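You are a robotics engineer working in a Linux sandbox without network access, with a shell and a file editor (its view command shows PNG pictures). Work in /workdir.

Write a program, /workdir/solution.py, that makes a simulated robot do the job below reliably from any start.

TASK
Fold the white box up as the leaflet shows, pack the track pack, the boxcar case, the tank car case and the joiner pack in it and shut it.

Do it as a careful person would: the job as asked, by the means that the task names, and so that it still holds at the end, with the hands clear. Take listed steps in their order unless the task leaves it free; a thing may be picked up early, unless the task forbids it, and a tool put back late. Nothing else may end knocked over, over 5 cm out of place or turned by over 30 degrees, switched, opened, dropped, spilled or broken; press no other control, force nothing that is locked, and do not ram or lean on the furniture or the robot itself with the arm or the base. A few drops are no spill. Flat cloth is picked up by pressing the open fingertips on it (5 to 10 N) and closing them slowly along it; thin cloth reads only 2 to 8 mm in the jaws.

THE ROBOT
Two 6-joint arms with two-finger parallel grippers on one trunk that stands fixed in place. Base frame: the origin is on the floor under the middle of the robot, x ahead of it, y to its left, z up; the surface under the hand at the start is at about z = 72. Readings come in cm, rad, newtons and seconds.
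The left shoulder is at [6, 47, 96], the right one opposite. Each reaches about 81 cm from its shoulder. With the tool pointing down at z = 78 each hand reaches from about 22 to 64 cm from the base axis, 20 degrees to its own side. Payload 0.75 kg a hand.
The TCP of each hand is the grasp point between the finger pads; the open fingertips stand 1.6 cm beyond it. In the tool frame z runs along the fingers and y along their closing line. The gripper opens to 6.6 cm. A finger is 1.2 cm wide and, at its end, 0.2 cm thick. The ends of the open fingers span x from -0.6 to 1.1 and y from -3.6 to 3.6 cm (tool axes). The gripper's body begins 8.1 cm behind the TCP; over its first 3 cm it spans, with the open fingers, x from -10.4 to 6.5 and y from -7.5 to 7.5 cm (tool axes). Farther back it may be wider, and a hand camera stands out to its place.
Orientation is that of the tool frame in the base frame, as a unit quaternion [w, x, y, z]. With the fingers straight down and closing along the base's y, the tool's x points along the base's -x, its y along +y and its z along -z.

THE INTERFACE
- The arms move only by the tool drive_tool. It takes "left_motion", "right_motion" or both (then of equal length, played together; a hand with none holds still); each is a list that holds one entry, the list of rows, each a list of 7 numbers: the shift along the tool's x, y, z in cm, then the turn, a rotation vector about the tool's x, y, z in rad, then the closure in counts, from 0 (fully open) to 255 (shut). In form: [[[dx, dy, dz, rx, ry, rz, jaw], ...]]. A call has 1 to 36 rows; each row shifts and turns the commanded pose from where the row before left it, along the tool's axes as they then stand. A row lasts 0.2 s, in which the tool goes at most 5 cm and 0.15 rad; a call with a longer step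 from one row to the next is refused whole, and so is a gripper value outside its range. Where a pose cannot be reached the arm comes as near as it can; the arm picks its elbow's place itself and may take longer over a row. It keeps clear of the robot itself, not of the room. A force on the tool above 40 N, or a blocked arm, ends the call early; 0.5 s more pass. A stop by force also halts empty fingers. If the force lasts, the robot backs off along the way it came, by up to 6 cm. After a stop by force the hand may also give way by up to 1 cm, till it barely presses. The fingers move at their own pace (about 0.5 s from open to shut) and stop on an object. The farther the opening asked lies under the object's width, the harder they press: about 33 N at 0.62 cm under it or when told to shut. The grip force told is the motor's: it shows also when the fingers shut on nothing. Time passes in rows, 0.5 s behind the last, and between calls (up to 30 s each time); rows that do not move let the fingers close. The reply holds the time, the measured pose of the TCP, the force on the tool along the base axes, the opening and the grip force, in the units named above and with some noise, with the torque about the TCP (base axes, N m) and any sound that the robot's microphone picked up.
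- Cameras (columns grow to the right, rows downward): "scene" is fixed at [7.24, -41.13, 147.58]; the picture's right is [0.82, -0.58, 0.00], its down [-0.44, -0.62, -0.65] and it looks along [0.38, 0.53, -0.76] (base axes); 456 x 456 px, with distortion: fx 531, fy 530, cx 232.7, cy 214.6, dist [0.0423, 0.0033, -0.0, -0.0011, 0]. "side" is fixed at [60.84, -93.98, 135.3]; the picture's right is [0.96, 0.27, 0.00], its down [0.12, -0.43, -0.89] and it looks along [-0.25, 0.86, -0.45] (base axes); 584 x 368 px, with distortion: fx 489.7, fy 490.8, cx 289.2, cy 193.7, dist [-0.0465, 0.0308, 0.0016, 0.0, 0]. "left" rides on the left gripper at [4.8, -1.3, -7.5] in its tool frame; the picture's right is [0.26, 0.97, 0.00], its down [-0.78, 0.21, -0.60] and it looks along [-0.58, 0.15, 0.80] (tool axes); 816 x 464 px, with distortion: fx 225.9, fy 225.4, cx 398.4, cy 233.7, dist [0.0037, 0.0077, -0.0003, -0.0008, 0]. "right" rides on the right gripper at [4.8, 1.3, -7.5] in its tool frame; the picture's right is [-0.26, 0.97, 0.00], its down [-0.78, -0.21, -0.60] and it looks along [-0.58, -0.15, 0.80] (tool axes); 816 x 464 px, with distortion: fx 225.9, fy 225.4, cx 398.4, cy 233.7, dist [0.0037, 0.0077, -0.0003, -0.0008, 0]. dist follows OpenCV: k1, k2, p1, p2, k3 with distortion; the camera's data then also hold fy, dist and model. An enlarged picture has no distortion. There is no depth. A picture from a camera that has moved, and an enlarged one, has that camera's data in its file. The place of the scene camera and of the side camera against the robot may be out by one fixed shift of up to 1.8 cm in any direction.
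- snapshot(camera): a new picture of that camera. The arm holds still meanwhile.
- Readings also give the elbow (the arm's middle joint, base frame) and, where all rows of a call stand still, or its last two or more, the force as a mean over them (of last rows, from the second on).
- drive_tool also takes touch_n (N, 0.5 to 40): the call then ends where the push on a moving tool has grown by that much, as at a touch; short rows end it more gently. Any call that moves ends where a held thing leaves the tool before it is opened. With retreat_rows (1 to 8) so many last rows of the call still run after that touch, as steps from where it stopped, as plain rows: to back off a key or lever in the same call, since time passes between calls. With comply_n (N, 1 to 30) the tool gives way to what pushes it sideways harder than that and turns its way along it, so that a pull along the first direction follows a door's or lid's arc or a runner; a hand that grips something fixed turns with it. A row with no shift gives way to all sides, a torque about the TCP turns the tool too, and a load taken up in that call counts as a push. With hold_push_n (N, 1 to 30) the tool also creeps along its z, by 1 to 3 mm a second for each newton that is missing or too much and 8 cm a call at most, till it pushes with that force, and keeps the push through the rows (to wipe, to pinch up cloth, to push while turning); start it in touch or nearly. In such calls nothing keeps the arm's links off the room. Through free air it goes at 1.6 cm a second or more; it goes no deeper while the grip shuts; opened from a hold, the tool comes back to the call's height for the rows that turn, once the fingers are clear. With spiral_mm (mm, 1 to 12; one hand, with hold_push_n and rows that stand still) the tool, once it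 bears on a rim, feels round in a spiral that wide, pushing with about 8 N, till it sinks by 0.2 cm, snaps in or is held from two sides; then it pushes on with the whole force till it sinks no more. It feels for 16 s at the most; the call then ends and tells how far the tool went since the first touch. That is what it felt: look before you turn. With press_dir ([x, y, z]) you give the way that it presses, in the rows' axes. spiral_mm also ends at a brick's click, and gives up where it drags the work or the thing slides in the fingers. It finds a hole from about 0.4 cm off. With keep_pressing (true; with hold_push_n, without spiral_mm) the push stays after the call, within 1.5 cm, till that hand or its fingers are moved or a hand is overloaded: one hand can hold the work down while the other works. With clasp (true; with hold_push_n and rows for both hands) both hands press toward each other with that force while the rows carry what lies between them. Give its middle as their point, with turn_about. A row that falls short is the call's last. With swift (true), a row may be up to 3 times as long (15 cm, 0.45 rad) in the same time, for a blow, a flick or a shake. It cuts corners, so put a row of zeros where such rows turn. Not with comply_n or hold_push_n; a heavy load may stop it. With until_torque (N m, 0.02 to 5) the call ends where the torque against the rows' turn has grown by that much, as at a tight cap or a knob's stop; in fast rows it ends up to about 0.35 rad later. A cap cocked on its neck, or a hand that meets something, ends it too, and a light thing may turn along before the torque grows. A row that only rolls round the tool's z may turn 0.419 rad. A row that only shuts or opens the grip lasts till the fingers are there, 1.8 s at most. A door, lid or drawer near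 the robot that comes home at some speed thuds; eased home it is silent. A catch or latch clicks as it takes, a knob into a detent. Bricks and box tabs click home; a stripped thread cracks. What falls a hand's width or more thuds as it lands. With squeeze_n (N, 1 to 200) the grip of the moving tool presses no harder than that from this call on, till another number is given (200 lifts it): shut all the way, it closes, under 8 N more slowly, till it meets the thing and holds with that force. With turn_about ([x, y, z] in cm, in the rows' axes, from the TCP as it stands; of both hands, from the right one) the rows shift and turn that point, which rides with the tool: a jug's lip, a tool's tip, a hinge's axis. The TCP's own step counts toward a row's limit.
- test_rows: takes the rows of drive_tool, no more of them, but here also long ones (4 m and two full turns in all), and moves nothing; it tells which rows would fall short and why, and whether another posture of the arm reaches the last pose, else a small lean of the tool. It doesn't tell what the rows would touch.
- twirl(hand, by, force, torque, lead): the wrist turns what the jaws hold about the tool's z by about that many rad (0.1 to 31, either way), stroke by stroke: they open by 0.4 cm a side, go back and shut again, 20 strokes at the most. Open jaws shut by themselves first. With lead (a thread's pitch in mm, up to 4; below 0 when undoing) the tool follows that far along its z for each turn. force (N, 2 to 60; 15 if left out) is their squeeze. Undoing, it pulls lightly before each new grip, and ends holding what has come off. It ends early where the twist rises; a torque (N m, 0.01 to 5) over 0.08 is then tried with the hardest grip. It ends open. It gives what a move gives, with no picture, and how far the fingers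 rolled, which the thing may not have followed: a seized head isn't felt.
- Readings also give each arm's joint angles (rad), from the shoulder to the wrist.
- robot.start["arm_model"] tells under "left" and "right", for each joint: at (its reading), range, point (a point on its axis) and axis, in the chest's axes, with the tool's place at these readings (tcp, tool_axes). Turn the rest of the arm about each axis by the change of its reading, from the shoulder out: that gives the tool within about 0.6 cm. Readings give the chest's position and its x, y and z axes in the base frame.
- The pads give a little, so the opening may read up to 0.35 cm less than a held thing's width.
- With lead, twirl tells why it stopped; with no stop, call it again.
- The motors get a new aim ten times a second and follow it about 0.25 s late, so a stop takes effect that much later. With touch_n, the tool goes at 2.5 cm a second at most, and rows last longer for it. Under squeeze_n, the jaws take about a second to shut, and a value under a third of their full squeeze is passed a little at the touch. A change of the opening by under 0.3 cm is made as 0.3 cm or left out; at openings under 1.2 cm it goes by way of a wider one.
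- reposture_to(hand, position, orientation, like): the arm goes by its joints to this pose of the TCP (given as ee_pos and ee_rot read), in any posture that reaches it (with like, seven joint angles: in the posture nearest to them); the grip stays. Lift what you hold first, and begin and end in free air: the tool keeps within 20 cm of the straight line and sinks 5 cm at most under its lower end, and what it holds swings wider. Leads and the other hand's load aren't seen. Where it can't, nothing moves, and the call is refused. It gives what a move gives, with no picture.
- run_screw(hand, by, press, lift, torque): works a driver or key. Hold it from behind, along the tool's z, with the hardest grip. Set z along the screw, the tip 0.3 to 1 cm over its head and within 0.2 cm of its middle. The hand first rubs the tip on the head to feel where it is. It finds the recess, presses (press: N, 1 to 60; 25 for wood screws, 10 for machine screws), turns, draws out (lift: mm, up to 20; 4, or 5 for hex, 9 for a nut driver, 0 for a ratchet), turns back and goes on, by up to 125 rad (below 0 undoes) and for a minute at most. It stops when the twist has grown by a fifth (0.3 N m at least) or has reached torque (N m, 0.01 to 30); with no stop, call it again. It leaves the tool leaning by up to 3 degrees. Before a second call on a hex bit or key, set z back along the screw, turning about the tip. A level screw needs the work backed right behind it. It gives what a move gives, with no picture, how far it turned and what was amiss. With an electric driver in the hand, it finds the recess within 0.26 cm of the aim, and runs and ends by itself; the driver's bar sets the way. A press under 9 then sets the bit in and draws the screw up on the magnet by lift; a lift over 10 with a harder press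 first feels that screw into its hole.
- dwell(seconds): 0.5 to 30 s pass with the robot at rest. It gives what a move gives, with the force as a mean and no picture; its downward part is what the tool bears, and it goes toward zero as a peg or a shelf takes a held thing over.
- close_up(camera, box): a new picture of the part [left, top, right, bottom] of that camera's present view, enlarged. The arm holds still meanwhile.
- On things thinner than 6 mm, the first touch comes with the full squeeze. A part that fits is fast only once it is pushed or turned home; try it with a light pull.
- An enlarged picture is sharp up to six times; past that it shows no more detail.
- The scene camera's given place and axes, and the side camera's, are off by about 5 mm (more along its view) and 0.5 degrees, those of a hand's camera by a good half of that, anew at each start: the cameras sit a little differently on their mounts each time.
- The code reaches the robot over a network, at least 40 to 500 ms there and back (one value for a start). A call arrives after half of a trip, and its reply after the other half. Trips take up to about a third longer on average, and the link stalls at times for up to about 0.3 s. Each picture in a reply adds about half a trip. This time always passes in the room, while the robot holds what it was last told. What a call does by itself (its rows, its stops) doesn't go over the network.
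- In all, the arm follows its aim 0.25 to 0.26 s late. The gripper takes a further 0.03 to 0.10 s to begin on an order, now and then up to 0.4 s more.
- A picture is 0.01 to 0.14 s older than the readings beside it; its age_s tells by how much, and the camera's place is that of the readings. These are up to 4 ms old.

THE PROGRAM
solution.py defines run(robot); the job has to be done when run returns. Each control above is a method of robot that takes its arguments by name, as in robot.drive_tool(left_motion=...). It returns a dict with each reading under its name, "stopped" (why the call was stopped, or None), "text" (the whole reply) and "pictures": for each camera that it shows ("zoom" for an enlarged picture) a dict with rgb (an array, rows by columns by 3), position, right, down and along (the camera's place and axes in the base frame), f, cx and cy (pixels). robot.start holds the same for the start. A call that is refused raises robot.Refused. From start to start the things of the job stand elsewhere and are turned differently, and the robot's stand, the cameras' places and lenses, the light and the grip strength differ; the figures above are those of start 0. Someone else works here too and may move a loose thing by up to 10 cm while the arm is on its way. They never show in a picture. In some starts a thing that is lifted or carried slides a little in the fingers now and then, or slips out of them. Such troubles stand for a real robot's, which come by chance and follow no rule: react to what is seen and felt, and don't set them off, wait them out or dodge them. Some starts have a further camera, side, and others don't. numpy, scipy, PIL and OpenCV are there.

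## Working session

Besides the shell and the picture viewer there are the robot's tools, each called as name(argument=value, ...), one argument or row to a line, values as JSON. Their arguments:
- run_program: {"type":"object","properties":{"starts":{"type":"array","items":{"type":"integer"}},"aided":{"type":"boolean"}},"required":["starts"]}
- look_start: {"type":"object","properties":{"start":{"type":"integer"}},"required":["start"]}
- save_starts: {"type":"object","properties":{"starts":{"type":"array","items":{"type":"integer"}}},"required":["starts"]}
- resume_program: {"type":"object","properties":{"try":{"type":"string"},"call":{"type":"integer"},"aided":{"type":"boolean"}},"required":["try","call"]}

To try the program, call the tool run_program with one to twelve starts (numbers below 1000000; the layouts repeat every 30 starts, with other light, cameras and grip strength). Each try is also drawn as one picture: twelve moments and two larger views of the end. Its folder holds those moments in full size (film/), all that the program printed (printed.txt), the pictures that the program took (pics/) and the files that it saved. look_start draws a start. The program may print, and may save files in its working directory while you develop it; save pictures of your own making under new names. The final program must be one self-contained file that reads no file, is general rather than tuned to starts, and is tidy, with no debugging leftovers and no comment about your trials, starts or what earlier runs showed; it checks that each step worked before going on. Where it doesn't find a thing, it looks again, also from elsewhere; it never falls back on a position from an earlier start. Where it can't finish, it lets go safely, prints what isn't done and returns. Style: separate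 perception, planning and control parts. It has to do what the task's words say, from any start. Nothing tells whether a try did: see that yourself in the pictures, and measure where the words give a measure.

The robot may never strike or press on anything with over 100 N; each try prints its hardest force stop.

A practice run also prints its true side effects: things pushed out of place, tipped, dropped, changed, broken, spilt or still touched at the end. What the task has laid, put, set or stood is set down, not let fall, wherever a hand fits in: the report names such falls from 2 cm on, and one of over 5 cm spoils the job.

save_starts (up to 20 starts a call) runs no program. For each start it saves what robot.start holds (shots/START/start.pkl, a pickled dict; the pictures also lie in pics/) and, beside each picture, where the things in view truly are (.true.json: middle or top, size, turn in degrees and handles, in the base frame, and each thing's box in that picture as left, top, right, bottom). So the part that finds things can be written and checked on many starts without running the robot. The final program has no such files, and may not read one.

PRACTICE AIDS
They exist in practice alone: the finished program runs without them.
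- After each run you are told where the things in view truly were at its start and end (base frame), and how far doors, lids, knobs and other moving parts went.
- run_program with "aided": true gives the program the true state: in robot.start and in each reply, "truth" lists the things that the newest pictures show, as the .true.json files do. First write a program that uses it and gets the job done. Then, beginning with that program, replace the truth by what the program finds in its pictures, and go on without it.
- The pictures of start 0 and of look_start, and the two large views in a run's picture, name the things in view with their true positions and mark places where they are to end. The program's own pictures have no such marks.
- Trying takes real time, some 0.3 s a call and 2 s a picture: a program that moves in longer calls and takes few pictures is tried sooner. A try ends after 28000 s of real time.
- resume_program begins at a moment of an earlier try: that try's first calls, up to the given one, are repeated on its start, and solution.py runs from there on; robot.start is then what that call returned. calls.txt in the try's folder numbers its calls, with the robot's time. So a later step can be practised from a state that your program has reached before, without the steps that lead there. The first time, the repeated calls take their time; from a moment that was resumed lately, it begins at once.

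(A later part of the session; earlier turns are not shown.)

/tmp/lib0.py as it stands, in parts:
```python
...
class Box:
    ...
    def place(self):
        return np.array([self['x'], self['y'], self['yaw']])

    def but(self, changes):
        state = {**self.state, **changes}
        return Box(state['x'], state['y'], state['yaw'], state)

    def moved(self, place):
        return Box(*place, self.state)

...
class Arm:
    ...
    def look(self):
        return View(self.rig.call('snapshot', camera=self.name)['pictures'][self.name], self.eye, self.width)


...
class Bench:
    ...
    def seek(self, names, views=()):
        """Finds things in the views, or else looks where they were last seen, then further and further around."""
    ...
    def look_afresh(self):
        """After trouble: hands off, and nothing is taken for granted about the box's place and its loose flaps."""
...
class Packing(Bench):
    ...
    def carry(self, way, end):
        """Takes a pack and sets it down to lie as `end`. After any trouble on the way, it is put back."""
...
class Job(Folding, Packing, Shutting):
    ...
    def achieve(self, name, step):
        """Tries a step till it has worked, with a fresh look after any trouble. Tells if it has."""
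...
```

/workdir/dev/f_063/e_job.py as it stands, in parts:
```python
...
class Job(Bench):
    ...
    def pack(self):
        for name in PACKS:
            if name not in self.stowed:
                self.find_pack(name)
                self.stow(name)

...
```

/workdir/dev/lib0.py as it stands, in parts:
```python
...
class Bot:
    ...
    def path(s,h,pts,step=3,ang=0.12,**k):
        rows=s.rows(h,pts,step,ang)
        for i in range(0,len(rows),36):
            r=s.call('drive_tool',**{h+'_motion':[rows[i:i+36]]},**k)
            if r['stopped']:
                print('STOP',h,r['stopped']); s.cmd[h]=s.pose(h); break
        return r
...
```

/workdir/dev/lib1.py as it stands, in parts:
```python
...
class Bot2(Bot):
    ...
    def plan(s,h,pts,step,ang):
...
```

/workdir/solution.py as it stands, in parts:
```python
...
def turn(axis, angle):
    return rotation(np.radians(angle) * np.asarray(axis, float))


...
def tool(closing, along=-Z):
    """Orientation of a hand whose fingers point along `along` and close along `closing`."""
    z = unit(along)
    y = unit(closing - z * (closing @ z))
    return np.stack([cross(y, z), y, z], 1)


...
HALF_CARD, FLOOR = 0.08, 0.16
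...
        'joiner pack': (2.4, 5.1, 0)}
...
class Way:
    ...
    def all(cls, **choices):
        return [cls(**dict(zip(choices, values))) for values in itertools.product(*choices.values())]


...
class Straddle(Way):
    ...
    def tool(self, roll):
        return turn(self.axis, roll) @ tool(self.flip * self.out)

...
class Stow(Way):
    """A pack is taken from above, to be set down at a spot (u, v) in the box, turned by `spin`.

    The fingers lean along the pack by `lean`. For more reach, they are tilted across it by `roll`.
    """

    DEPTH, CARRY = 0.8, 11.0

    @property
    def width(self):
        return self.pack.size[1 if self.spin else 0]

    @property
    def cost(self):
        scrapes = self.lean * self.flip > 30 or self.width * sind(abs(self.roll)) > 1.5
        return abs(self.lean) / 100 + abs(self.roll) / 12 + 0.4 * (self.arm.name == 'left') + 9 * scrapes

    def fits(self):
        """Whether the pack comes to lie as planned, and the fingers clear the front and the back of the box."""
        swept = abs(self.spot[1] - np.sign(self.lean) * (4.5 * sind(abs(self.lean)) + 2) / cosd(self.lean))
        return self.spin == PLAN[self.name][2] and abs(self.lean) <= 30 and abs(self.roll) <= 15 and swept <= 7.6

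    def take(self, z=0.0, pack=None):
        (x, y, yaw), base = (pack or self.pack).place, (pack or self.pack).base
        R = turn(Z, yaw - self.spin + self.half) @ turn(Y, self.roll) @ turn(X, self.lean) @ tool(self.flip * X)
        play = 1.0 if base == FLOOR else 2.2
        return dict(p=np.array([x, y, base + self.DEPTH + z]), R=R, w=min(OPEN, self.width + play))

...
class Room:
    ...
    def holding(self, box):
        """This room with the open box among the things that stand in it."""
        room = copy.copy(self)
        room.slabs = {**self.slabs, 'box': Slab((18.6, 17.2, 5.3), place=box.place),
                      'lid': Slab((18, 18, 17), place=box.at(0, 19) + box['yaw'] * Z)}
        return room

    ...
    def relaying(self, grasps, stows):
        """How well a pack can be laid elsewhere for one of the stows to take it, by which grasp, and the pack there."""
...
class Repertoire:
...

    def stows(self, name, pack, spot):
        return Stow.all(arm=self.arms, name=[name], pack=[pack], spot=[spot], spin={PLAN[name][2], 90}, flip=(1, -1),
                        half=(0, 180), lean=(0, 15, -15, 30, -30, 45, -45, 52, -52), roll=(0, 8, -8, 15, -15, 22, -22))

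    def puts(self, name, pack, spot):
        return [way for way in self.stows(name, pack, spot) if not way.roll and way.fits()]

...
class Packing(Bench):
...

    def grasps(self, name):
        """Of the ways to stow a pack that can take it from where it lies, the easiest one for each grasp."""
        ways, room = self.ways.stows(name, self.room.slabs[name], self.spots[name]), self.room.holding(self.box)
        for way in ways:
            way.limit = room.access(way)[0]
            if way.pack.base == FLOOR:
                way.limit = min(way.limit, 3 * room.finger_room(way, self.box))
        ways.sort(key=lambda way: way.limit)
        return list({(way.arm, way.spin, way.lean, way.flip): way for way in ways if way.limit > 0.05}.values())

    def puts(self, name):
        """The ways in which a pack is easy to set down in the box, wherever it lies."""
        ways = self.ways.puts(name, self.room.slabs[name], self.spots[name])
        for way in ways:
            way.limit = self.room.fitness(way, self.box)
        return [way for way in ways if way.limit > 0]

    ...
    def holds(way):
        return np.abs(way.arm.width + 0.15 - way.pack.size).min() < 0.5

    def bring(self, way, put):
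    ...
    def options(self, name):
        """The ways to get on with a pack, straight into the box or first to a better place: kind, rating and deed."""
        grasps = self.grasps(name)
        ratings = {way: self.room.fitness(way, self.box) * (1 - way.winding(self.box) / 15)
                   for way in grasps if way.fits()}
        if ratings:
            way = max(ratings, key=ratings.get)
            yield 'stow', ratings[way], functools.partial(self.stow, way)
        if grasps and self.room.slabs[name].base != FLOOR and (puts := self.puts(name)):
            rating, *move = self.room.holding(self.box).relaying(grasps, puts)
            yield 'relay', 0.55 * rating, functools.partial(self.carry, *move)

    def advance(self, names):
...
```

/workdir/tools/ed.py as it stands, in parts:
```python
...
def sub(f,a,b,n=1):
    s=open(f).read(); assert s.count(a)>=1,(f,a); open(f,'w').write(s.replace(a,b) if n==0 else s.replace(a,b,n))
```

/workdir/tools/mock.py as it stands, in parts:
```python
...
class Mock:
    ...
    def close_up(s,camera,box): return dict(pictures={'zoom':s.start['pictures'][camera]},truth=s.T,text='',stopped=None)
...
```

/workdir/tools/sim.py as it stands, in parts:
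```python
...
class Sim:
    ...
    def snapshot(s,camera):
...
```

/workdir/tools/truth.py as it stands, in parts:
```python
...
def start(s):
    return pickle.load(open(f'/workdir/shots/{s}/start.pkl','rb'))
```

```bash
cd /workdir; cat tools/ed.py; cat dev/mk2.sh; cat tools/plan.py; grep -n "^PACKS\|^PLAN\|^BOARD\|^EASY\|^FAIR\|EASY, " -A2 dev/f/*.py | head -40; sed -n 44,58p dev/f/c_planning.py; sed -n 1,110p dev/f/e_job.py
```

```text
A,B,C,D,E=['/workdir/dev/f/'+x for x in 'a_geometry.py b_perception.py c_planning.py d_control.py e_job.py'.split()]
def sub(f,a,b,n=1):
    s=open(f).read(); assert s.count(a)>=1,(f,a); open(f,'w').write(s.replace(a,b) if n==0 else s.replace(a,b,n))
#!/bin/bash
cd /workdir/dev; cat f/[a-z]_*.py "$@" > ../solution.py; cd ..; python3 -c "import runpy; runpy.run_path('solution.py')"
"""planning-only mock on the rooms that real surveys gave; args: layout[:seed]"""
import sys; sys.argv,args=sys.argv[:1],sys.argv[1:]
src=open('/workdir/tools/sim.py').read().split("if __name__==")[0]; exec(compile(src,'sim','exec'))
V='-v' in args; R2=pickle.load(open('/workdir/dev/rooms2.pkl','rb'))
Sim.check=lambda *a:None
def drive(s,**k):
    s.travelling=False; return _drive(s,**k)
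_drive=Sim.drive_tool; Sim.drive_tool=drive
Arm.look=lambda s:None
class Plan(Dry):
    def survey(s):
        m=s.m
        for a in s.arms: a.eye.learn(m.eyes[a.name].values); a.sync(); a.anchor()
        s.room=copy.deepcopy(m.room); s.box=m.box; s.views=[1]; s.low=[]; s.shifts=0
    def observe(s,arm):
        s.names=[n for g in s.doubts for n in g if not(s.box['lid']>90)]; s.follow(); s.box=s.m.box; s.doubts=(); s.views=[1]
    def approach(s,arm,goal): s.travel(arm,goal)
    def spot(s,name,views,near=None): s.room.slabs[name]=s.m.room.slabs[name]; return True
    def seek(s,names,views=()):
        for n in names: s.spot(n,0)
    def abut(s,way):
        Job.abut(s,way); r=s.m.room; r.slabs={k:v.at(v.place+max(0,way.distance-1.3)*way.inward,v.base) if v.base!=FLOOR else v for k,v in r.slabs.items()}
    def shift(s,place): s.shifts+=1; super().shift(place)
    def arrange(s,*needs,**k):
        w=super().arrange(*needs,**k); f=s.room.standing(needs,s.box)
        if f<0.35: s.low.append('%s %.1f'%(s.m.tag.replace('raise_flap',''),f))
        return w
    def carry(s,way,end):
        s.relays=getattr(s,'relays',0)+(end.base!=FLOOR); s.m.tag='carry'
        if V: print('   carry' if end.base==FLOOR else '   RELAY',way.name[:5],way.arm.name,way.lean,way.roll,round(way.limit,1),way.pack.place.round(),end.place.round())
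        Job.carry(s,way,end)
for a in [a for a in args if a!='-v']:
    n,seed=map(int,(a+':0').split(':')[:2]); m=Sim(n); m.rng=np.random.default_rng(n+100*seed); t0=time.time()
    for e in m.eyes.values(): e.learn(m.rng.normal(size=17)*Eye.SPREAD*0.6)
    d=R2[n][-1]; g=m.rng.normal
    m.room=Room(d['edge']+0.3*g(),d['wall'],d['leaf']+g(size=3)*[0.4,1,0.7]); sh=np.r_[g(size=2)*0.3,0]
    m.room.slabs={k:PACKS.get(k,BOARD).at(v[0]+sh,v[1]) for k,v in d['slabs'].items()}; m.box=Box(*d['box']+sh); j=Plan(m); print('LAYOUT',a,flush=True)
    try: print('  undone',j.work(),'shifts',j.shifts,'relays',getattr(j,'relays',0),'low',j.low,'robot %.0f cpu %.0f'%(m.r['t'],time.time()-t0),flush=True)
    except SystemExit: print('  GAVE UP',m.tag,j.box.place,{k[:4]:(v.place.round(1).tolist(),v.base) for k,v in j.room.slabs.items()},flush=True); pickle.dump(dict(box=j.box.state,room=(j.room.edge,j.room.wall,j.room.leaflet.place,{k:(v.place,v.base) for k,v in j.room.slabs.items()}),values=[a.eye.values for a in j.arms],spots=j.spots),open('/tmp/gave%d.pkl'%n,'wb'))
    except Exception: traceback.print_exc(limit=-3)
dev/f/b_perception.py:522:PACKS = {'track pack': Slab((11.5, 3.2, 1.8), (54, 17, 0.55)),
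dev/f/b_perception.py-523-         'boxcar case': Slab((7.8, 3.8, 2.1), (2, 21, 0.35)),
dev/f/b_perception.py-524-         'tank car case': Slab((7.8, 3.8, 2.1), (130, 65, 0.15)),
--
dev/f/b_perception.py:526:BOARD = Slab((28.0, 15.0, 0.6), (30, 15, 0.3))
dev/f/b_perception.py-527-
dev/f/b_perception.py-528-
--
dev/f/c_planning.py:9:EASY, FAIR = 2.5, 0.9
dev/f/c_planning.py-10-# The creases of the box as it stands open.
dev/f/c_planning.py-11-UPRIGHT = {**dict.fromkeys(PANELS, 90), 'back wall': 37, 'lid': 11, 'lid flap': 50}
--
dev/f/c_planning.py:13:PLAN = {'track pack': (-5.0, 0.0, 90), 'boxcar case': (-0.15, -1.4, 90), 'tank car case': (4.9, -1.4, 90),
dev/f/c_planning.py-14-        'joiner pack': (2.4, 5.1, 0)}
dev/f/c_planning.py-15-


class Way:
    """One way for the hands to do a step. `poses` lists, arm by arm, the poses that decide whether it can be done."""

    cost, limit = 0.0, EASY

    def __init__(self, **choices):
        vars(self).update(choices)

    @classmethod
    def all(cls, **choices):
        return [cls(**dict(zip(choices, values))) for values in itertools.product(*choices.values())]


# ======================================================================================================================
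# The job
# ======================================================================================================================


class Bench:
    """Knows where everything is, and gets hands and box to where the steps need them."""

    def __init__(self, robot):
        self.rig = Rig(robot)
        self.left, self.right = self.arms = self.rig.arms
        self.ways = Repertoire(*self.arms)
        self.box = self.room = None
        self.views, self.doubts, self.samples, self.lookouts = [], (), {}, {}
        self.attempt = 0

    def other(self, arm):
        return self.right if arm is self.left else self.left

    def travel(self, arm, goal):
        if arm.adrift and arm.p[2] > 6:
            with contextlib.suppress(Trouble):
                arm.anchor()
        arm.travel(route(self.room, self.box, arm, goal, self.other(arm).hand()))

    def park(self, arm):
        goal = dict(p=np.array([29.0, 47.0 if arm is self.left else -36.0, 25.0]), R=DOWN, w=OPEN)
        if np.linalg.norm(arm.p - goal['p']) > 3:
            self.travel(arm, goal)

    def looks(self, arm, goals):
        views = []
        for goal in goals:
            self.travel(arm, goal)
            views.append(arm.look())
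        return views

    def first_looks(self):
        views, shift = [], np.array([-3.0, 4.0, 1.0]) * (0, 1, -1)[self.attempt % 3]
        for arm in self.arms:
            arm.anchor()
        for x, ys, spins in ((36, (30, -20), (0, 0)), (40, (25, -22), (-90, 90)), (40, (42, -5), (70, -70))):
            goals = {arm: dict(q=arm.solve(np.array([x, y, 24.0]) + shift, turn(Z, spin) @ DOWN), w=OPEN)
                     for arm, y, spin in zip(self.arms, ys, spins)}
            self.rig.play(goals, STILL, STILL, step=4, swing=0.13)
            views += [arm.look() for arm in self.arms]
        self.samples = dict(zip(self.arms, views))
        return views

    def survey(self):
        """Finds the flat blank, and calibrates both arms on it. Then maps what stands around it."""
        eyes = [arm.eye for arm in self.arms]
        for eye in eyes:
            eye.learn(0 * eye.values)
        views = self.first_looks()
        box, matches = find_blank(views)
        matches = [edges for edges in matches if edges.convincing()]
        if len(matches) < 2:
            raise Trouble('the flat box is not to be seen')
        self.box = calibrate(box, matches, eyes, (8, 3, 1, 1))
        self.map_room(views)
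        for arm in self.arms:
            self.park(self.other(arm))
            for goal in self.lookouts[arm].varied(self.box, self.samples[arm], 8):
                views += self.looks(arm, [goal])
                matches += [edges for edges in [align(self.box, views[-1])] if edges.convincing()]
                self.box = calibrate(self.box, matches, eyes, (3, 1))
        for reach in (3, 2):
            matches = [Edges(self.box, view).match(reach) for view in views]
            self.box = calibrate(self.box, matches, eyes, (0.7,))
        if any(sum(edges.convincing() for edges in matches if edges.view.eye is eye) < 7 for eye in eyes):
            raise Trouble('the views of the flat box do not agree')
        self.map_room(views)
        self.views = views[-2:]

    def map_room(self, views):
        for arm in self.arms:
            balance(arm.eye, self.box, views)
            arm.p, arm.R = arm.kin.forward(arm.q)
        board = BOARD.find(views, 0.0)
        self.room = Room(*find_table(views, self.box, board), find_leaflet(views, self.box))
        self.room.slabs['board'] = board
        for name in PACKS:
            self.spot(name, views)
        self.lookouts = {arm: Lookouts(arm, self.room) for arm in self.arms}

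    def spot(self, name, views, near=None):
        """Notes where the views show the board or a pack, if they show it clearly."""
        board, floor = self.room.slabs['board'], Slab((18.2, 16.9, FLOOR), place=self.box.place)
        slab = find_pack(name, views, (board, floor), near) if name in PACKS else BOARD.find(views, 0.0, board.place)
        if slab.clearness > 0.3:
            self.room.slabs[name] = slab
        return slab.clearness > 0.3

    def seek(self, names, views=()):
        """Finds things in the views, or else looks where they were last seen, then further and further around."""
        slabs, middle = self.room.slabs, (self.box.place + 42 * X) / 2
        for looked, spread in enumerate((3, 12, 24, 24, 0)):
            if not (names := [name for name in names if not (views and self.spot(name, views))]):
                return
            if not spread:
                raise Trouble(f'the {names[0]} is not to be seen')
            places = [slabs[name].place if name in slabs and looked < 2 else middle for name in names]
            cells = around(2 * Z, (spread, spread, 0), (spread / 2, spread / 2, 1))
            points = np.concatenate([cells + place * [1, 1, 0] for place in places])
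            arm = self.left if (points[:, 1].mean() > 8) != (looked == 3) else self.right
            self.park(self.other(arm))
            goals = self.lookouts[arm].over(points, self.box, self.samples[arm], self.other(arm).hand(), 2 + looked)
            views = self.looks(arm, goals)
```

```bash
cd /workdir; sed -n 525p dev/f/b_perception.py; cat > /tmp/e.py <<'EOF'
import sys; sys.path.insert(0,'/workdir/tools')
from ed import *
sub(C,'''    The fingers lean along the pack by `lean`. For more reach, they are tilted across it by `roll`.
''','''    The fingers lean along the pack by `lean`. For more reach, they are tilted across it by `roll`, or they close on
    it askew by `skew`, which does only for laying it nearer.
''')
sub(C,'''        return abs(self.lean) / 100 + abs(self.roll) / 12 + 0.4 * (self.arm.name == 'left') + 9 * scrapes
''','''        awkward = abs(self.lean) / 100 + abs(self.roll) / 12 + abs(self.skew) / 40
        return awkward + 0.4 * (self.arm.name == 'left') + 9 * scrapes
''')
sub(C,'''        return self.spin == PLAN[self.name][2] and abs(self.lean) <= 30 and abs(self.roll) <= 15 and swept <= 7.6
''','''        square = self.spin == PLAN[self.name][2] and not self.skew
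        return square and abs(self.lean) <= 30 and abs(self.roll) <= 15 and swept <= 7.6
''')
sub(C,'''        R = turn(Z, yaw - self.spin + self.half) @ turn(Y, self.roll) @ turn(X, self.lean) @ tool(self.flip * X)
''','''        heading = turn(Z, yaw - self.spin + self.half + self.skew)
        R = heading @ turn(Y, self.roll) @ turn(X, self.lean) @ tool(self.flip * X)
''')
sub(C,'''    def stows(self, name, pack, spot):
        return Stow.all(arm=self.arms, name=[name], pack=[pack], spot=[spot], spin={PLAN[name][2], 90}, flip=(1, -1),
                        half=(0, 180), lean=(0, 15, -15, 30, -30, 45, -45, 52, -52), roll=(0, 8, -8, 15, -15, 22, -22))
''','''    def stows(self, name, pack, spot, skew=0):
        return Stow.all(arm=self.arms, name=[name], pack=[pack], spot=[spot], spin={PLAN[name][2], 90}, flip=(1, -1),
                        half=(0, 180), lean=(0, 15, -15, 30, -30, 45, -45, 52, -52), roll=(0, 8, -8, 15, -15, 22, -22),
                        skew=[skew])
''')
sub(E,'''    def grasps(self, name):
        """Of the ways to stow a pack that can take it from where it lies, the easiest one for each grasp."""
        ways, room = self.ways.stows(name, self.room.slabs[name], self.spots[name]), self.room.holding(self.box)
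''','''    def grasps(self, name, skew=0):
        """Of the ways to stow a pack that can take it from where it lies, the easiest one for each grasp."""
        ways, room = self.ways.stows(name, self.room.slabs[name], self.spots[name], skew), self.room.holding(self.box)
''')
sub(E,'''        return np.abs(way.arm.width + 0.15 - way.pack.size).min() < 0.5
''','''        return np.abs(way.arm.width + 0.15 - way.pack.size).min() < 0.5 + abs(way.skew) / 40
''')
sub(E,'''        if grasps and self.room.slabs[name].base != FLOOR and (puts := self.puts(name)):
            rating, *move = self.room.holding(self.box).relaying(grasps, puts)
            yield 'relay', 0.55 * rating, functools.partial(self.carry, *move)
''','''        if self.room.slabs[name].base == FLOOR:
            return
        if all(way.limit < 0.3 for way in grasps):
            grasps += self.grasps(name, 15) + self.grasps(name, -15)
        if grasps and (puts := self.puts(name)):
            rating, *move = self.room.holding(self.box).relaying(grasps, puts)
            yield 'relay', 0.55 * rating, functools.partial(self.carry, *move)
''')
sub('/workdir/tools/plan.py',"way.lean,way.roll,round","way.lean,way.roll,way.skew,round")
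EOF
python3 /tmp/e.py; dev/mk2.sh; awk 'length>120' solution.py | wc -l; (OMP_NUM_THREADS=1 python3 tools/plan.py 16 16:1 -v > /tmp/p1.txt 2>&1 &  OMP_NUM_THREADS=1 python3 tools/plan.py 16:2 21 -v > /tmp/p2.txt 2>&1; wait); cat /tmp/p1.txt /tmp/p2.txt; cp dev/solution_069.py solution.py
```

```text
         'joiner pack': Slab((5.2, 3.6, 2.0), (220, 45, 0.25))}
0
LAYOUT 16
make_room robot 0 cpu 2 [48.8 30.  -2.3]
   shift [48.8 30.  -2.3] [38.5  22.   -2.26]
raise_flapright side robot 107 cpu 1 [39.2 23.1 -4.3]
   shift [39.2 23.1 -4.3] [47.5 24.  35. ]
raise_flapleft side robot 98 cpu 7 [48.1 24.9 33.8]
   shift [48.1 24.9 33.8] [43. 28.  5.]
   shift [42.7 27.9  3.9] [ 40.  28. -35.]
fold_ears robot 211 cpu 18 [ 40.4  27.6 -35.5]
   shift [ 40.4  27.6 -35.5] [38.5 24.  -5. ]
fold_front robot 79 cpu 8 [37.6 11.2  7.3]
   shift [37.6 11.2  7.3] [56.5 16.  30. ]
raise_flapright lid wing robot 115 cpu 6 [54.6 16.  28.3]
   shift [54.6 16.  28.3] [56.5 16.  25. ]
raise_flapleft lid wing robot 87 cpu 5 [55.8 17.2 24.9]
raise_flaplid flap robot 43 cpu 0 [56.  16.9 25.1]
   shift [56.  16.9 25.1] [37.5 11.   7.5]
raise_back robot 90 cpu 8 [36.9 11.   9.2]
   carry track right 30 -8 0 0.5 [57. -7. 92.] [32. 10. 99.]
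   carry boxca right 30 0 0 1.6 [ 43.  -7. -88.] [ 37.   9. 101.]
   RELAY tank  right 30 0 0 2.2 [50. -7. 86.] [ 48.  -4. 108.]
   carry tank  left -30 0 0 1.2 [ 48.  -4. 108.] [ 41.  10. 101.]
   RELAY joine right -52 -8 15 0.2 [64. -7. 83.] [ 43.  -6. 195.]
   carry joine left 30 0 0 1.7 [  43.   -6. -165.] [37. 17. 12.]
carry robot 230 cpu 15 [36.3 10.7 11.9]
shut robot 98 cpu 0 [35.9 10.7 13.4]
  undone [] shifts 8 relays 2 low [] robot 1166 cpu 70
LAYOUT 16:1
make_room robot 0 cpu 1 [48.3 29.8 -2.3]
   shift [48.3 29.8 -2.3] [40.   24.   -2.26]
raise_flapright side robot 108 cpu 1 [39.7 25.  -6.6]
   shift [39.7 25.  -6.6] [ 47.5  36.  -35. ]
raise_flapleft side robot 99 cpu 4 [ 46.1  34.9 -33.7]
   shift [ 46.1  34.9 -33.7] [41.5 28.  10. ]
   shift [41.3 28.5 12.6] [ 41.   28.5 -32.5]
fold_ears robot 218 cpu 15 [ 41.9  28.6 -31.5]
   shift [ 41.9  28.6 -31.5] [40. 24. -5.]
fold_front robot 78 cpu 6 [38.4 12.5 10.5]
   shift [38.4 12.5 10.5] [55. 14. 20.]
raise_flapright lid wing robot 88 cpu 7 [55.6 14.1 19.6]
raise_flapleft lid wing robot 72 cpu 1 [55.1 13.2 17.3]
raise_flaplid flap robot 44 cpu 0 [55.1 12.2 20. ]
   shift [55.1 12.2 20. ] [38.5 10.5  5. ]
raise_back robot 90 cpu 9 [37.9 10.2  7.8]
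   carry track right 30 -8 0 0.9 [56. -7. 92.] [33.  9. 98.]
   carry boxca right 30 0 0 1.6 [ 42.  -7. -88.] [38.  8. 99.]
   RELAY tank  right 0 8 0 1.5 [49. -7. 86.] [ 48.  -4. 130.]
   carry tank  left -30 0 0 1.3 [ 48.  -5. 131.] [43.  9. 98.]
   RELAY joine right -52 0 15 0.6 [63. -7. 83.] [ 44.  -6. 195.]
   carry joine left 30 0 0 1.3 [  45.   -6. -165.] [40. 15. 10.]
carry robot 240 cpu 14 [38.3  9.4 10.8]
shut robot 99 cpu 0 [38.5  9.2 11. ]
  undone [] shifts 7 relays 2 low [] robot 1143 cpu 59
LAYOUT 16:2
make_room robot 0 cpu 2 [48.6 29.5 -2.3]
   shift [48.6 29.5 -2.3] [38.5  22.   -2.26]
raise_flapright side robot 107 cpu 1 [39.4 22.7  2.3]
   shift [39.4 22.7  2.3] [47.5 24.  35. ]
raise_flapleft side robot 112 cpu 6 [47.7 23.5 32.2]
   shift [47.7 23.5 32.2] [43. 28.  0.]
   shift [43.3 26.6 -1.9] [ 46.5  28.  -42.5]
fold_ears robot 212 cpu 18 [ 46.5  28.3 -41.5]
   shift [ 46.5  28.3 -41.5] [38.5 24.  -5. ]
fold_front robot 78 cpu 8 [38.5 10.7  6.7]
   shift [38.5 10.7  6.7] [55. 14. 20.]
raise_flapright lid wing robot 88 cpu 6 [55.  14.  18.2]
raise_flapleft lid wing robot 99 cpu 1 [54.6 14.3 15.4]
raise_flaplid flap robot 43 cpu 0 [54.8 13.3 15. ]
   shift [54.8 13.3 15. ] [38.  10.5 10. ]
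raise_back robot 90 cpu 8 [38.4  9.8 11.7]
   carry track right 30 -8 0 0.9 [56. -7. 92.] [ 33.   9. 102.]
   carry boxca left -30 0 0 1.3 [ 42.  -7. -88.] [ 39.   8. 103.]
   RELAY tank  right 30 0 0 2.2 [49. -7. 86.] [ 44.  -8. 130.]
   carry tank  left -30 0 0 1.5 [ 45.  -8. 130.] [ 44.  10. 104.]
   RELAY joine right -52 0 15 0.5 [63. -7. 83.] [ 44.  -6. 195.]
   carry joine left 30 0 0 1.6 [  45.   -6. -165.] [40. 16. 14.]
carry robot 264 cpu 13 [38.2 10.5 13.5]
shut robot 100 cpu 0 [37.9  9.8 14.1]
  undone [] shifts 7 relays 2 low [] robot 1199 cpu 64
LAYOUT 21
make_room robot 0 cpu 2 [ 45.5  22.9 -22.8]
   shift [ 45.5  22.9 -22.8] [ 34.5   18.   -22.75]
raise_flapright side robot 122 cpu 3 [ 34.2  18.2 -24. ]
   shift [ 34.2  18.2 -24. ] [ 40.  22. -15.]
raise_flapleft side robot 99 cpu 6 [ 40.6  21.9 -16.1]
   shift [ 40.6  21.9 -16.1] [40. 26. -5.]
   shift [40.1 26.  -4. ] [ 40.  28. -30.]
fold_ears robot 208 cpu 15 [ 39.6  28.1 -29.5]
   shift [ 39.6  28.1 -29.5] [35.5 20.   0. ]
fold_front robot 76 cpu 7 [37.  10.   4.2]
   shift [37.  10.   4.2] [46. 12. 25.]
raise_flapright lid wing robot 100 cpu 9 [46.  12.3 21.2]
raise_flapleft lid wing robot 83 cpu 1 [46.1 11.9 21.8]
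raise_flaplid flap robot 45 cpu 0 [45.9 11.6 22.7]
   shift [45.9 11.6 22.7] [32.5 10.   0. ]
raise_back robot 92 cpu 7 [32.2 10.2 -0.1]
   carry track right 30 0 0 1.8 [ 46.  -9. -61.] [27. 10. 90.]
   carry tank  right 30 -15 0 0.7 [ 52.  -6. -68.] [37.  8. 90.]
   RELAY boxca left -52 0 0 0.4 [ 58.  -3. -60.] [ 50.  -6. -82.]
   carry boxca right 30 0 0 1.6 [ 50.  -6. -83.] [32.  9. 90.]
   RELAY joine right 30 0 0 2.2 [ 40. -12. -71.] [  40.   -9. -161.]
   carry joine left 30 0 0 1.7 [  40.   -9. -161.] [34. 15. -1.]
carry robot 228 cpu 16 [32.3 10.4 -2.6]
shut robot 96 cpu 0 [32.2 10.4 -1.9]
  undone [] shifts 7 relays 2 low [] robot 1156 cpu 67
```

```bash
cd /workdir; cmp solution.py dev/solution_069.py && echo "solution = 069"; grep -n "skew" dev/f/*.py; ls -d runs/* tries/* 2>/dev/null | tail -3; ls | head -30; pgrep -fa "tools/" 
```

```text
solution = 069
dev/f/a_geometry.py:103:    def skewed(self, offsets, shift, lean):
dev/f/b_perception.py:27:        self.values, self.kin = values, self.nominal.skewed(values[:6], values[6:9], values[9:11])
dev/f/c_planning.py:301:    it askew by `skew`, which does only for laying it nearer.
dev/f/c_planning.py:313:        awkward = abs(self.lean) / 100 + abs(self.roll) / 12 + abs(self.skew) / 40
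dev/f/c_planning.py:319:        square = self.spin == PLAN[self.name][2] and not self.skew
dev/f/c_planning.py:324:        heading = turn(Z, yaw - self.spin + self.half + self.skew)
dev/f/c_planning.py:727:    def stows(self, name, pack, spot, skew=0):
dev/f/c_planning.py:730:                        skew=[skew])
dev/f/e_job.py:535:    def grasps(self, name, skew=0):
dev/f/e_job.py:537:        ways, room = self.ways.stows(name, self.room.slabs[name], self.spots[name], skew), self.room.holding(self.box)
dev/f/e_job.py:575:        return np.abs(way.arm.width + 0.15 - way.pack.size).min() < 0.5 + abs(way.skew) / 40
runs/069_start145
runs/069_start147
runs/069_start148
dev
diag.txt
pics
runs
shots
solution.py
start0
tools
```

```bash
cd /workdir; cat > dev/s72.py <<'EOF'


def run(robot):
    job = Job(robot)
    job.achieve('survey', job.survey)
    job.achieve('room', job.make_room)
    name = 'joiner pack'
    print('pack', job.room.slabs[name].place.round(1), flush=True)
    real, nominal = job.box, job.box.but(UPRIGHT).moved((38, 10.5, 10))
    for attempt in range(3):
        job.box = nominal
        plain = job.grasps(name)
        grasps = job.grasps(name, 15) + job.grasps(name, -15)
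        for tag, ways in ('plain', plain), ('skew', grasps):
            print(tag, [(w.arm.name, w.spin, w.lean, w.roll, w.skew, round(w.limit, 2)) for w in ways], flush=True)
        puts = job.puts(name)
        job.box = real
        rating, way, end = job.room.holding(nominal).relaying(grasps, puts)
        print('relay', round(rating, 2), way.arm.name, way.spin, way.lean, way.roll, way.skew, end.place.round(1), end.base)
        holds = job.holds
        def logged(way):
            print('  width', round(way.arm.width, 2), flush=True)
            way.arm.look()
            return holds(way)
        job.holds = logged
        try:
            job.carry(way, end)
            break
        except Trouble as trouble:
            print('trouble', trouble, flush=True)
            job.holds = holds
            job.look_afresh()
    job.seek([name])
    print('pack now', job.room.slabs[name].place.round(1), flush=True)
    raise RuntimeError('end of the experiment')
EOF
dev/mk2.sh s72.py
```

```text
(no output)
```

run_program(
  starts=[16],
  aided=true,
)

```text
start 16: the program crashed; ended at 385 s after 122 calls; force stops 0; side effects: none; picture: runs/072_start16/film.png
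truly, at the start (base frame, cm): white box middle [47.1, 30.4, 72.1], turned -1.0 degrees; track pack middle [55.5, -6.2, 73.5], turned -88.0 degrees; white box inside top [47.1, 30.6, 72.2], turned -1.0 degrees; boxcar case middle [41.5, -6.3, 73.6], turned -87.0 degrees; tank car case middle [48.5, -6.3, 73.6], turned -94.0 degrees; joiner pack middle [62.5, -6.2, 73.6], turned -96.0 degrees; white box back wall middle [47.3, 41.5, 72.1], turned to -0.0 degrees (shut 90.0, open 0.0); white box left back ear middle [35.7, 41.7, 72.1], turned to 0.0 degrees (shut 90.0, open 0.0); white box left side middle [35.4, 30.7, 72.1], turned to 0.0 degrees (shut 90.0, open 0.0); white box right back ear middle [59.0, 41.2, 72.1], turned to 0.0 degrees (shut 90.0, open 0.0); white box lid middle [47.6, 52.2, 72.1], turned to 0.0 degrees (shut 90.0, open 0.0); white box right side middle [58.8, 30.2, 72.1], turned to 0.0 degrees (shut 90.0, open 0.0); white box left lid wing middle [36.8, 52.8, 72.1], turned to 0.0 degrees (shut 90.0, open 0.0); white box front wall middle [46.8, 19.4, 72.1], turned to -0.0 degrees (shut 90.0, open 0.0); white box right lid wing middle [58.4, 52.3, 72.1], turned to 0.0 degrees (shut 90.0, open 0.0); white box left front ear middle [35.2, 19.6, 72.1], turned to -0.0 degrees (shut 90.0, open 0.0)
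truly, at the end (base frame, cm): white box middle [47.1, 30.4, 72.1], turned -1.0 degrees; track pack middle [55.6, -6.6, 73.5], turned -87.0 degrees; white box inside top [47.1, 30.6, 72.2], turned -1.0 degrees; boxcar case middle [41.7, -6.9, 73.6], turned -86.0 degrees; tank car case middle [48.7, -6.7, 73.6], turned -93.0 degrees; joiner pack middle [52.5, 5.6, 73.0], turned -109.0 degrees; packing board middle [52.1, -6.7, 72.3], turned -89.0 degrees; white box inner wall middle [46.7, 13.7, 72.1], turned to -0.0 degrees (shut 90.0, open 0.0); white box wall top middle [46.8, 16.5, 72.1], turned to -0.0 degrees (shut 90.0, open 0.0); white box left back ear middle [35.7, 41.7, 72.1], turned to 0.0 degrees (shut 90.0, open 0.0); white box left lid wing middle [36.8, 52.8, 72.1], turned to 0.0 degrees (shut 90.0, open 0.0); white box right front ear middle [58.5, 19.0, 72.1], turned to -0.0 degrees (shut 90.0, open 0.0); white box front wall middle [46.8, 19.4, 72.1], turned to -0.0 degrees (shut 90.0, open 0.0); white box left side middle [35.4, 30.7, 72.1], turned to 0.0 degrees (shut 90.0, open 0.0); white box lid middle [47.6, 52.2, 72.1], turned to 0.0 degrees (shut 90.0, open 0.0); white box back wall middle [47.3, 41.5, 72.1], turned to -0.0 degrees (shut 90.0, open 0.0)
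truly, parts that move: white box back wall turns from 90 (shut) to 0 (open) degrees: -0 at the start, -0 to -0 on the way, -0 at the end; white box left back ear turns from 90 (shut) to 0 (open) degrees: 0 at the start, 0 to 0 on the way, 0 at the end; white box left side turns from 90 (shut) to 0 (open) degrees: 0 at the start, 0 to 0 on the way, 0 at the end; white box right back ear turns from 90 (shut) to 0 (open) degrees: 0 at the start, 0 to 0 on the way, 0 at the end; white box lid turns from 90 (shut) to 0 (open) degrees: 0 at the start, 0 to 0 on the way, 0 at the end; white box right side turns from 90 (shut) to 0 (open) degrees: 0 at the start, 0 to 0 on the way, 0 at the end; white box left lid wing turns from 90 (shut) to 0 (open) degrees: 0 at the start, 0 to 0 on the way, 0 at the end; white box front wall turns from 90 (shut) to 0 (open) degrees: -0 at the start, -0 to -0 on the way, -0 at the end
Trying to room: the board did not give way
pack [63.3 -7.3 84. ]
plain [('right', 0, -52, -8, 0, np.float64(0.08)), ('right', 0, 52, 8, 0, np.float64(0.08)), ('right', 0, 30, 15, 0, np.float64(0.1)), ('right', 0, 30, 15, 0, np.float64(0.1)), ('right', 0, -30, -15, 0, np.float64(0.1)), ('right', 0, -30, -15, 0, np.float64(0.1)), ('right', 0, -45, -15, 0, np.float64(0.24)), ('right', 0, 45, 15, 0, np.float64(0.24))]
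skew [('right', 0, -52, 0, 15, np.float64(0.17)), ('right', 0, 52, 0, 15, np.float64(0.17)), ('right', 0, -45, 0, 15, np.float64(0.48)), ('right', 0, 45, 0, 15, np.float64(0.48)), ('right', 0, -30, -15, 15, np.float64(0.14)), ('right', 0, 30, 15, 15, np.float64(0.14)), ('right', 0, -30, -15, 15, np.float64(0.14)), ('right', 0, 30, 15, 15, np.float64(0.14)), ('right', 90, -52, 0, -15, np.float64(0.07)), ('right', 90, 52, 0, -15, np.float64(0.07)), ('right', 90, 30, -15, -15, np.float64(0.09)), ('right', 90, -30, 15, -15, np.float64(0.09))]
relay 0.04 right 90 30 -15 -15 [53.5  4.5 84. ] 0.0
  width 3.74
  width 3.74
  width 3.74
pack now [53.4  4.8 70.7]
Traceback (most recent call last):
  File "solution.py", line 2573, in run
    raise RuntimeError('end of the experiment')
RuntimeError: end of the experiment
```

```bash
cd /workdir; cat runs/072_start16/printed.txt | head; sed -n 60,100p runs/072_start16/calls.txt | cut -c1-220; sed -n 69,94p dev/f/c_planning.py; sed -n 173,183p dev/f/e_job.py; grep -n "def bear" -A14 dev/f/d_control.py
```

```text
Trying to room: the board did not give way
pack [63.3 -7.3 84. ]
plain [('right', 0, -52, -8, 0, np.float64(0.08)), ('right', 0, 52, 8, 0, np.float64(0.08)), ('right', 0, 30, 15, 0, np.float64(0.1)), ('right', 0, 30, 15, 0, np.float64(0.1)), ('right', 0, -30, -15, 0, np.float64(0.1)), ('right', 0, -30, -15, 0, np.float64(0.1)), ('right', 0, -45, -15, 0, np.float64(0.24)), ('right', 0, 45, 15, 0, np.float64(0.24))]
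skew [('right', 0, -52, 0, 15, np.float64(0.17)), ('right', 0, 52, 0, 15, np.float64(0.17)), ('right', 0, -45, 0, 15, np.float64(0.48)), ('right', 0, 45, 0, 15, np.float64(0.48)), ('right', 0, -30, -15, 15, np.float64(0.14)), ('right', 0, 30, 15, 15, np.float64(0.14)), ('right', 0, -30, -15, 15, np.float64(0.14)), ('right', 0, 30, 15, 15, np.float64(0.14)), ('right', 90, -52, 0, -15, np.float64(0.07)), ('right', 90, 52, 0, -15, np.float64(0.07)), ('right', 90, 30, -15, -15, np.float64(0.09)), ('right', 90, -30, 15, -15, np.float64(0.09))]
relay 0.04 right 90 30 -15 -15 [53.5  4.5 84. ] 0.0
  width 3.74
  width 3.74
  width 3.74
pack now [53.4  4.8 70.7]
Traceback (most recent call last):
60 251.4 s drive_tool
61 252.3 s drive_tool
62 254.1 s drive_tool
63 255.0 s drive_tool
64 256.0 s drive_tool
65 257.3 s drive_tool
66 258.2 s drive_tool
67 259.6 s drive_tool
68 260.9 s drive_tool
69 262.3 s drive_tool
70 263.6 s drive_tool
71 265.2 s drive_tool
72 271.8 s drive_tool
73 272.1 s snapshot
74 280.3 s drive_tool
75 281.8 s drive_tool
76 282.0 s snapshot
77 287.3 s drive_tool
78 295.3 s drive_tool
79 295.5 s snapshot
80 298.4 s drive_tool
81 298.6 s snapshot
82 302.1 s drive_tool
83 302.3 s snapshot
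84 306.8 s drive_tool
85 307.1 s snapshot
86 310.4 s drive_tool
87 315.8 s drive_tool
88 321.4 s drive_tool
89 321.6 s snapshot
90 324.7 s drive_tool
91 324.9 s snapshot
92 337.3 s drive_tool
93 345.4 s drive_tool
94 348.4 s drive_tool
95 348.6 s snapshot
96 350.4 s drive_tool
97 351.3 s drive_tool
98 352.4 s drive_tool
99 352.6 s snapshot
100 354.6 s drive_tool
class Push(Way):
    """The open fingertips stand at an edge of the board, just above the table, to push the board or to stop it."""

    @property
    def cost(self):
        return abs(self.tilt - 10) / 100

    @property
    def inward(self):
        return turn(Z, self.board.place[2] + self.edge) @ X

    def pose(self, depth=0.0, z=0.0):
        (far, wide), sideways = np.roll(self.board.size[:2], self.edge // 90) / 2, cross(Z, self.inward)
        point = self.board.place * [1, 1, 0] + (depth - far) * self.inward + self.along * (wide - 4) * sideways
        R = tool(self.flip * sideways, turn(sideways, -self.tilt) @ -Z)
        tip = JAW[:2] @ R.T
        return dict(p=point - (tip @ self.inward).max() * self.inward + (z + 0.2 - tip[:, 2].min()) * Z, R=R, w=OPEN)

    def depth(self):
        """How far the fingertips have got beyond where the edge was."""
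        return (self.arm.pose()[0] - self.pose()['p']) @ self.inward

    def reaches(self):
        return [self.pose(-1, 6), self.pose(-1), self.pose(self.distance)]


            self.seek(self.room.unpacked())

    def abut(self, way):
        """Brings the fingertips up to the board's edge."""
        self.travel(way.arm, way.pose(-1, 6))
        way.arm.go(way.pose(-1, 0.8), STILL)
        way.arm.settle()
        way.arm.go(way.pose(-0.8), way.pose(-0.2), STILL, step=0.5)
        way.arm.settle()

    def drag(self, way, path):
120:    def bear(self, low, high):
121-        """Changes the downward push, if it has to, so that it reads between `low` and `high`."""
122-        felt = self.rig.reply[self.name + '_force'][2]
123-        if not low <= felt <= high:
124-            self.go(dict(F=self.F + (felt - np.clip(felt, low + 2, high - 2)) * Z))
125-
126-    def land(self, goal, push):
127-        """Comes down on something and presses on it."""
128-        self.go(lifted(goal, 1.4), STILL)
129-        self.settle()
130-        self.go(dict(goal, F=-push * Z), step=0.7)
131-
132-    def let_go(self, distance, w=2.5):
133-        self.go(dict(w=w), STILL, dict(p=self.p - distance * self.R[:, 2], F=0 * Z), step=1.5)
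134-
```

View /workdir/runs/072_start16/film.png

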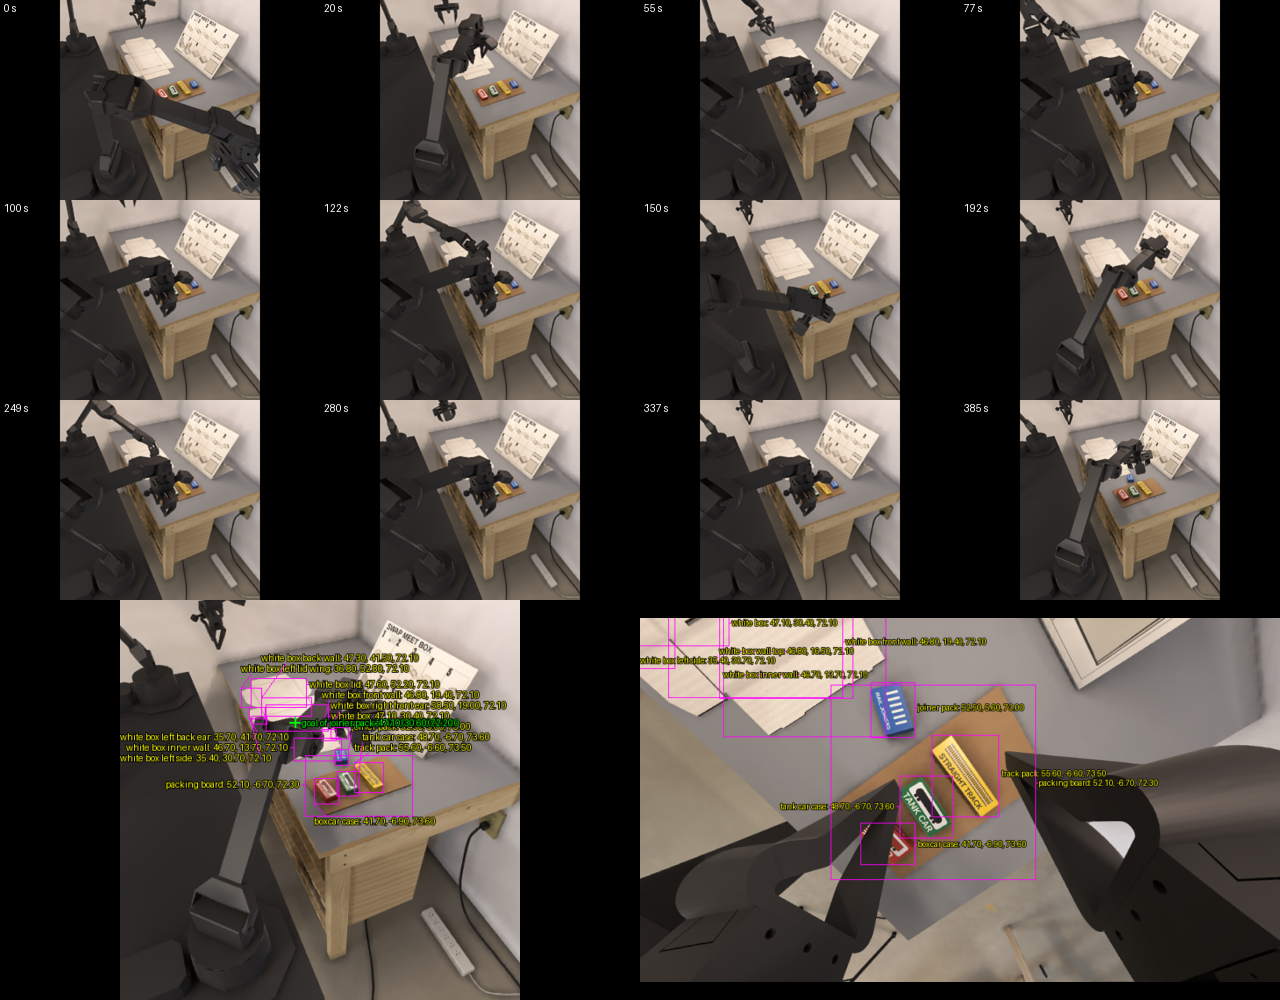

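```bash
cd /workdir; sed -n 50,62p runs/072_start16/calls.txt; cat > solution.py <<'EOF'
def run(robot):
    for k, v in robot.start.items():
        if k.startswith('left'):
            print(k, v)
    r = robot.snapshot(camera='left')
    for t in r['truth'] if isinstance(r['truth'], list) else r['truth'].values():
        if 'board' in str(t):
            print(str(t)[:300])
    robot.close_up(camera='scene', box=[150, 140, 300, 290])
    raise RuntimeError('end of the experiment')
EOF
```

```text
50 201.0 s drive_tool
51 202.1 s drive_tool
52 202.4 s snapshot
53 210.2 s drive_tool
54 210.5 s snapshot
55 234.9 s drive_tool
56 237.4 s drive_tool
57 245.5 s drive_tool
58 249.0 s drive_tool
59 250.5 s drive_tool
60 251.4 s drive_tool
61 252.3 s drive_tool
62 254.1 s drive_tool
```

resume_program(
  try="072_start16",
  call=68,
  aided=true,
)

```text
start 16: the program crashed; ended at 262 s after 2 calls; force stops 0; side effects: swap board is still touched; picture: runs/073_start16/film.png
truly, at the start (base frame, cm): white box middle [47.1, 30.4, 72.1], turned -1.0 degrees; track pack middle [55.5, -6.2, 73.5], turned -88.0 degrees; white box inside top [47.1, 30.6, 72.2], turned -1.0 degrees; boxcar case middle [41.5, -6.3, 73.6], turned -87.0 degrees; tank car case middle [48.5, -6.3, 73.6], turned -94.0 degrees; joiner pack middle [62.5, -6.2, 73.6], turned -96.0 degrees; white box back wall middle [47.3, 41.5, 72.1], turned to -0.0 degrees (shut 90.0, open 0.0); white box left back ear middle [35.7, 41.7, 72.1], turned to 0.0 degrees (shut 90.0, open 0.0); white box left side middle [35.4, 30.7, 72.1], turned to 0.0 degrees (shut 90.0, open 0.0); white box right back ear middle [59.0, 41.2, 72.1], turned to 0.0 degrees (shut 90.0, open 0.0);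 white box lid middle [47.6, 52.2, 72.1], turned to 0.0 degrees (shut 90.0, open 0.0); white box right side middle [58.8, 30.2, 72.1], turned to 0.0 degrees (shut 90.0, open 0.0); white box left lid wing middle [36.8, 52.8, 72.1], turned to 0.0 degrees (shut 90.0, open 0.0); white box front wall middle [46.8, 19.4, 72.1], turned to -0.0 degrees (shut 90.0, open 0.0); white box right lid wing middle [58.4, 52.3, 72.1], turned to 0.0 degrees (shut 90.0, open 0.0); white box left front ear middle [35.2, 19.6, 72.1], turned to -0.0 degrees (shut 90.0, open 0.0)
truly, at the end (base frame, cm): white box middle [47.1, 30.4, 72.1], turned -1.0 degrees; track pack middle [55.6, -6.6, 73.5], turned -87.0 degrees; white box inside top [47.1, 30.6, 72.2], turned -1.0 degrees; boxcar case middle [41.6, -6.8, 73.6], turned -86.0 degrees; tank car case middle [48.6, -6.7, 73.6], turned -93.0 degrees; joiner pack middle [62.6, -6.4, 73.6], turned -95.0 degrees; packing board middle [52.1, -6.6, 72.3], turned -89.0 degrees; white box inner wall middle [46.7, 13.7, 72.1], turned to -0.0 degrees (shut 90.0, open 0.0); white box wall top middle [46.8, 16.5, 72.1], turned to -0.0 degrees (shut 90.0, open 0.0); white box front wall middle [46.8, 19.4, 72.1], turned to -0.0 degrees (shut 90.0, open 0.0); white box left front ear middle [35.2, 19.6, 72.1], turned to -0.0 degrees (shut 90.0, open 0.0); white box right front ear middle [58.5, 19.0, 72.1], turned to -0.0 degrees (shut 90.0, open 0.0); white box left side middle [35.4, 30.7, 72.1], turned to 0.0 degrees (shut 90.0, open 0.0); white box right side middle [58.8, 30.2, 72.1], turned to 0.0 degrees (shut 90.0, open 0.0); white box back wall middle [47.3, 41.5, 72.1], turned to -0.0 degrees (shut 90.0, open 0.0); white box left back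 ear middle [35.7, 41.7, 72.1], turned to 0.0 degrees (shut 90.0, open 0.0)
truly, parts that move: white box back wall turns from 90 (shut) to 0 (open) degrees: -0 at the start, -0 to -0 on the way, -0 at the end; white box left back ear turns from 90 (shut) to 0 (open) degrees: 0 at the start, 0 to 0 on the way, 0 at the end; white box left side turns from 90 (shut) to 0 (open) degrees: 0 at the start, 0 to 0 on the way, 0 at the end; white box right back ear turns from 90 (shut) to 0 (open) degrees: 0 at the start, 0 to 0 on the way, 0 at the end; white box lid turns from 90 (shut) to 0 (open) degrees: 0 at the start, 0 to 0 on the way, 0 at the end; white box right side turns from 90 (shut) to 0 (open) degrees: 0 at the start, 0 to 0 on the way, 0 at the end; white box left lid wing turns from 90 (shut) to 0 (open) degrees: 0 at the start, 0 to 0 on the way, 0 at the end; white box front wall turns from 90 (shut) to 0 (open) degrees: -0 at the start, -0 to -0 on the way, -0 at the end
left_ee_pos [42.84, 1.02, 74.01]
left_ee_rot [0.088, 0.703, 0.696, -0.118]
left_force [-9.7, 13.8, 6.1]
left_torque [-0.06, -0.03, 0.0]
left_grip_width 6.6
left_finger_force 0.1
left_joint angles [0.819, 1.007, 0.0, 1.045, 0.29, 0.923, -0.92]
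left_elbow [25.5, 26.2, 106.99]
left joints allow a turn about the tool's z of [2.094, -3.84]
{'name': 'packing board', 'centre': [52.1, -6.6, 72.3], 'size': [15.0, 28.0, 0.6], 'yaw': -89.0, 'tilt': 0, 'foot_top_z': [72.0, 72.6]}
Traceback (most recent call last):
  File "solution.py", line 10, in run
    raise RuntimeError('end of the experiment')
RuntimeError: end of the experiment
```

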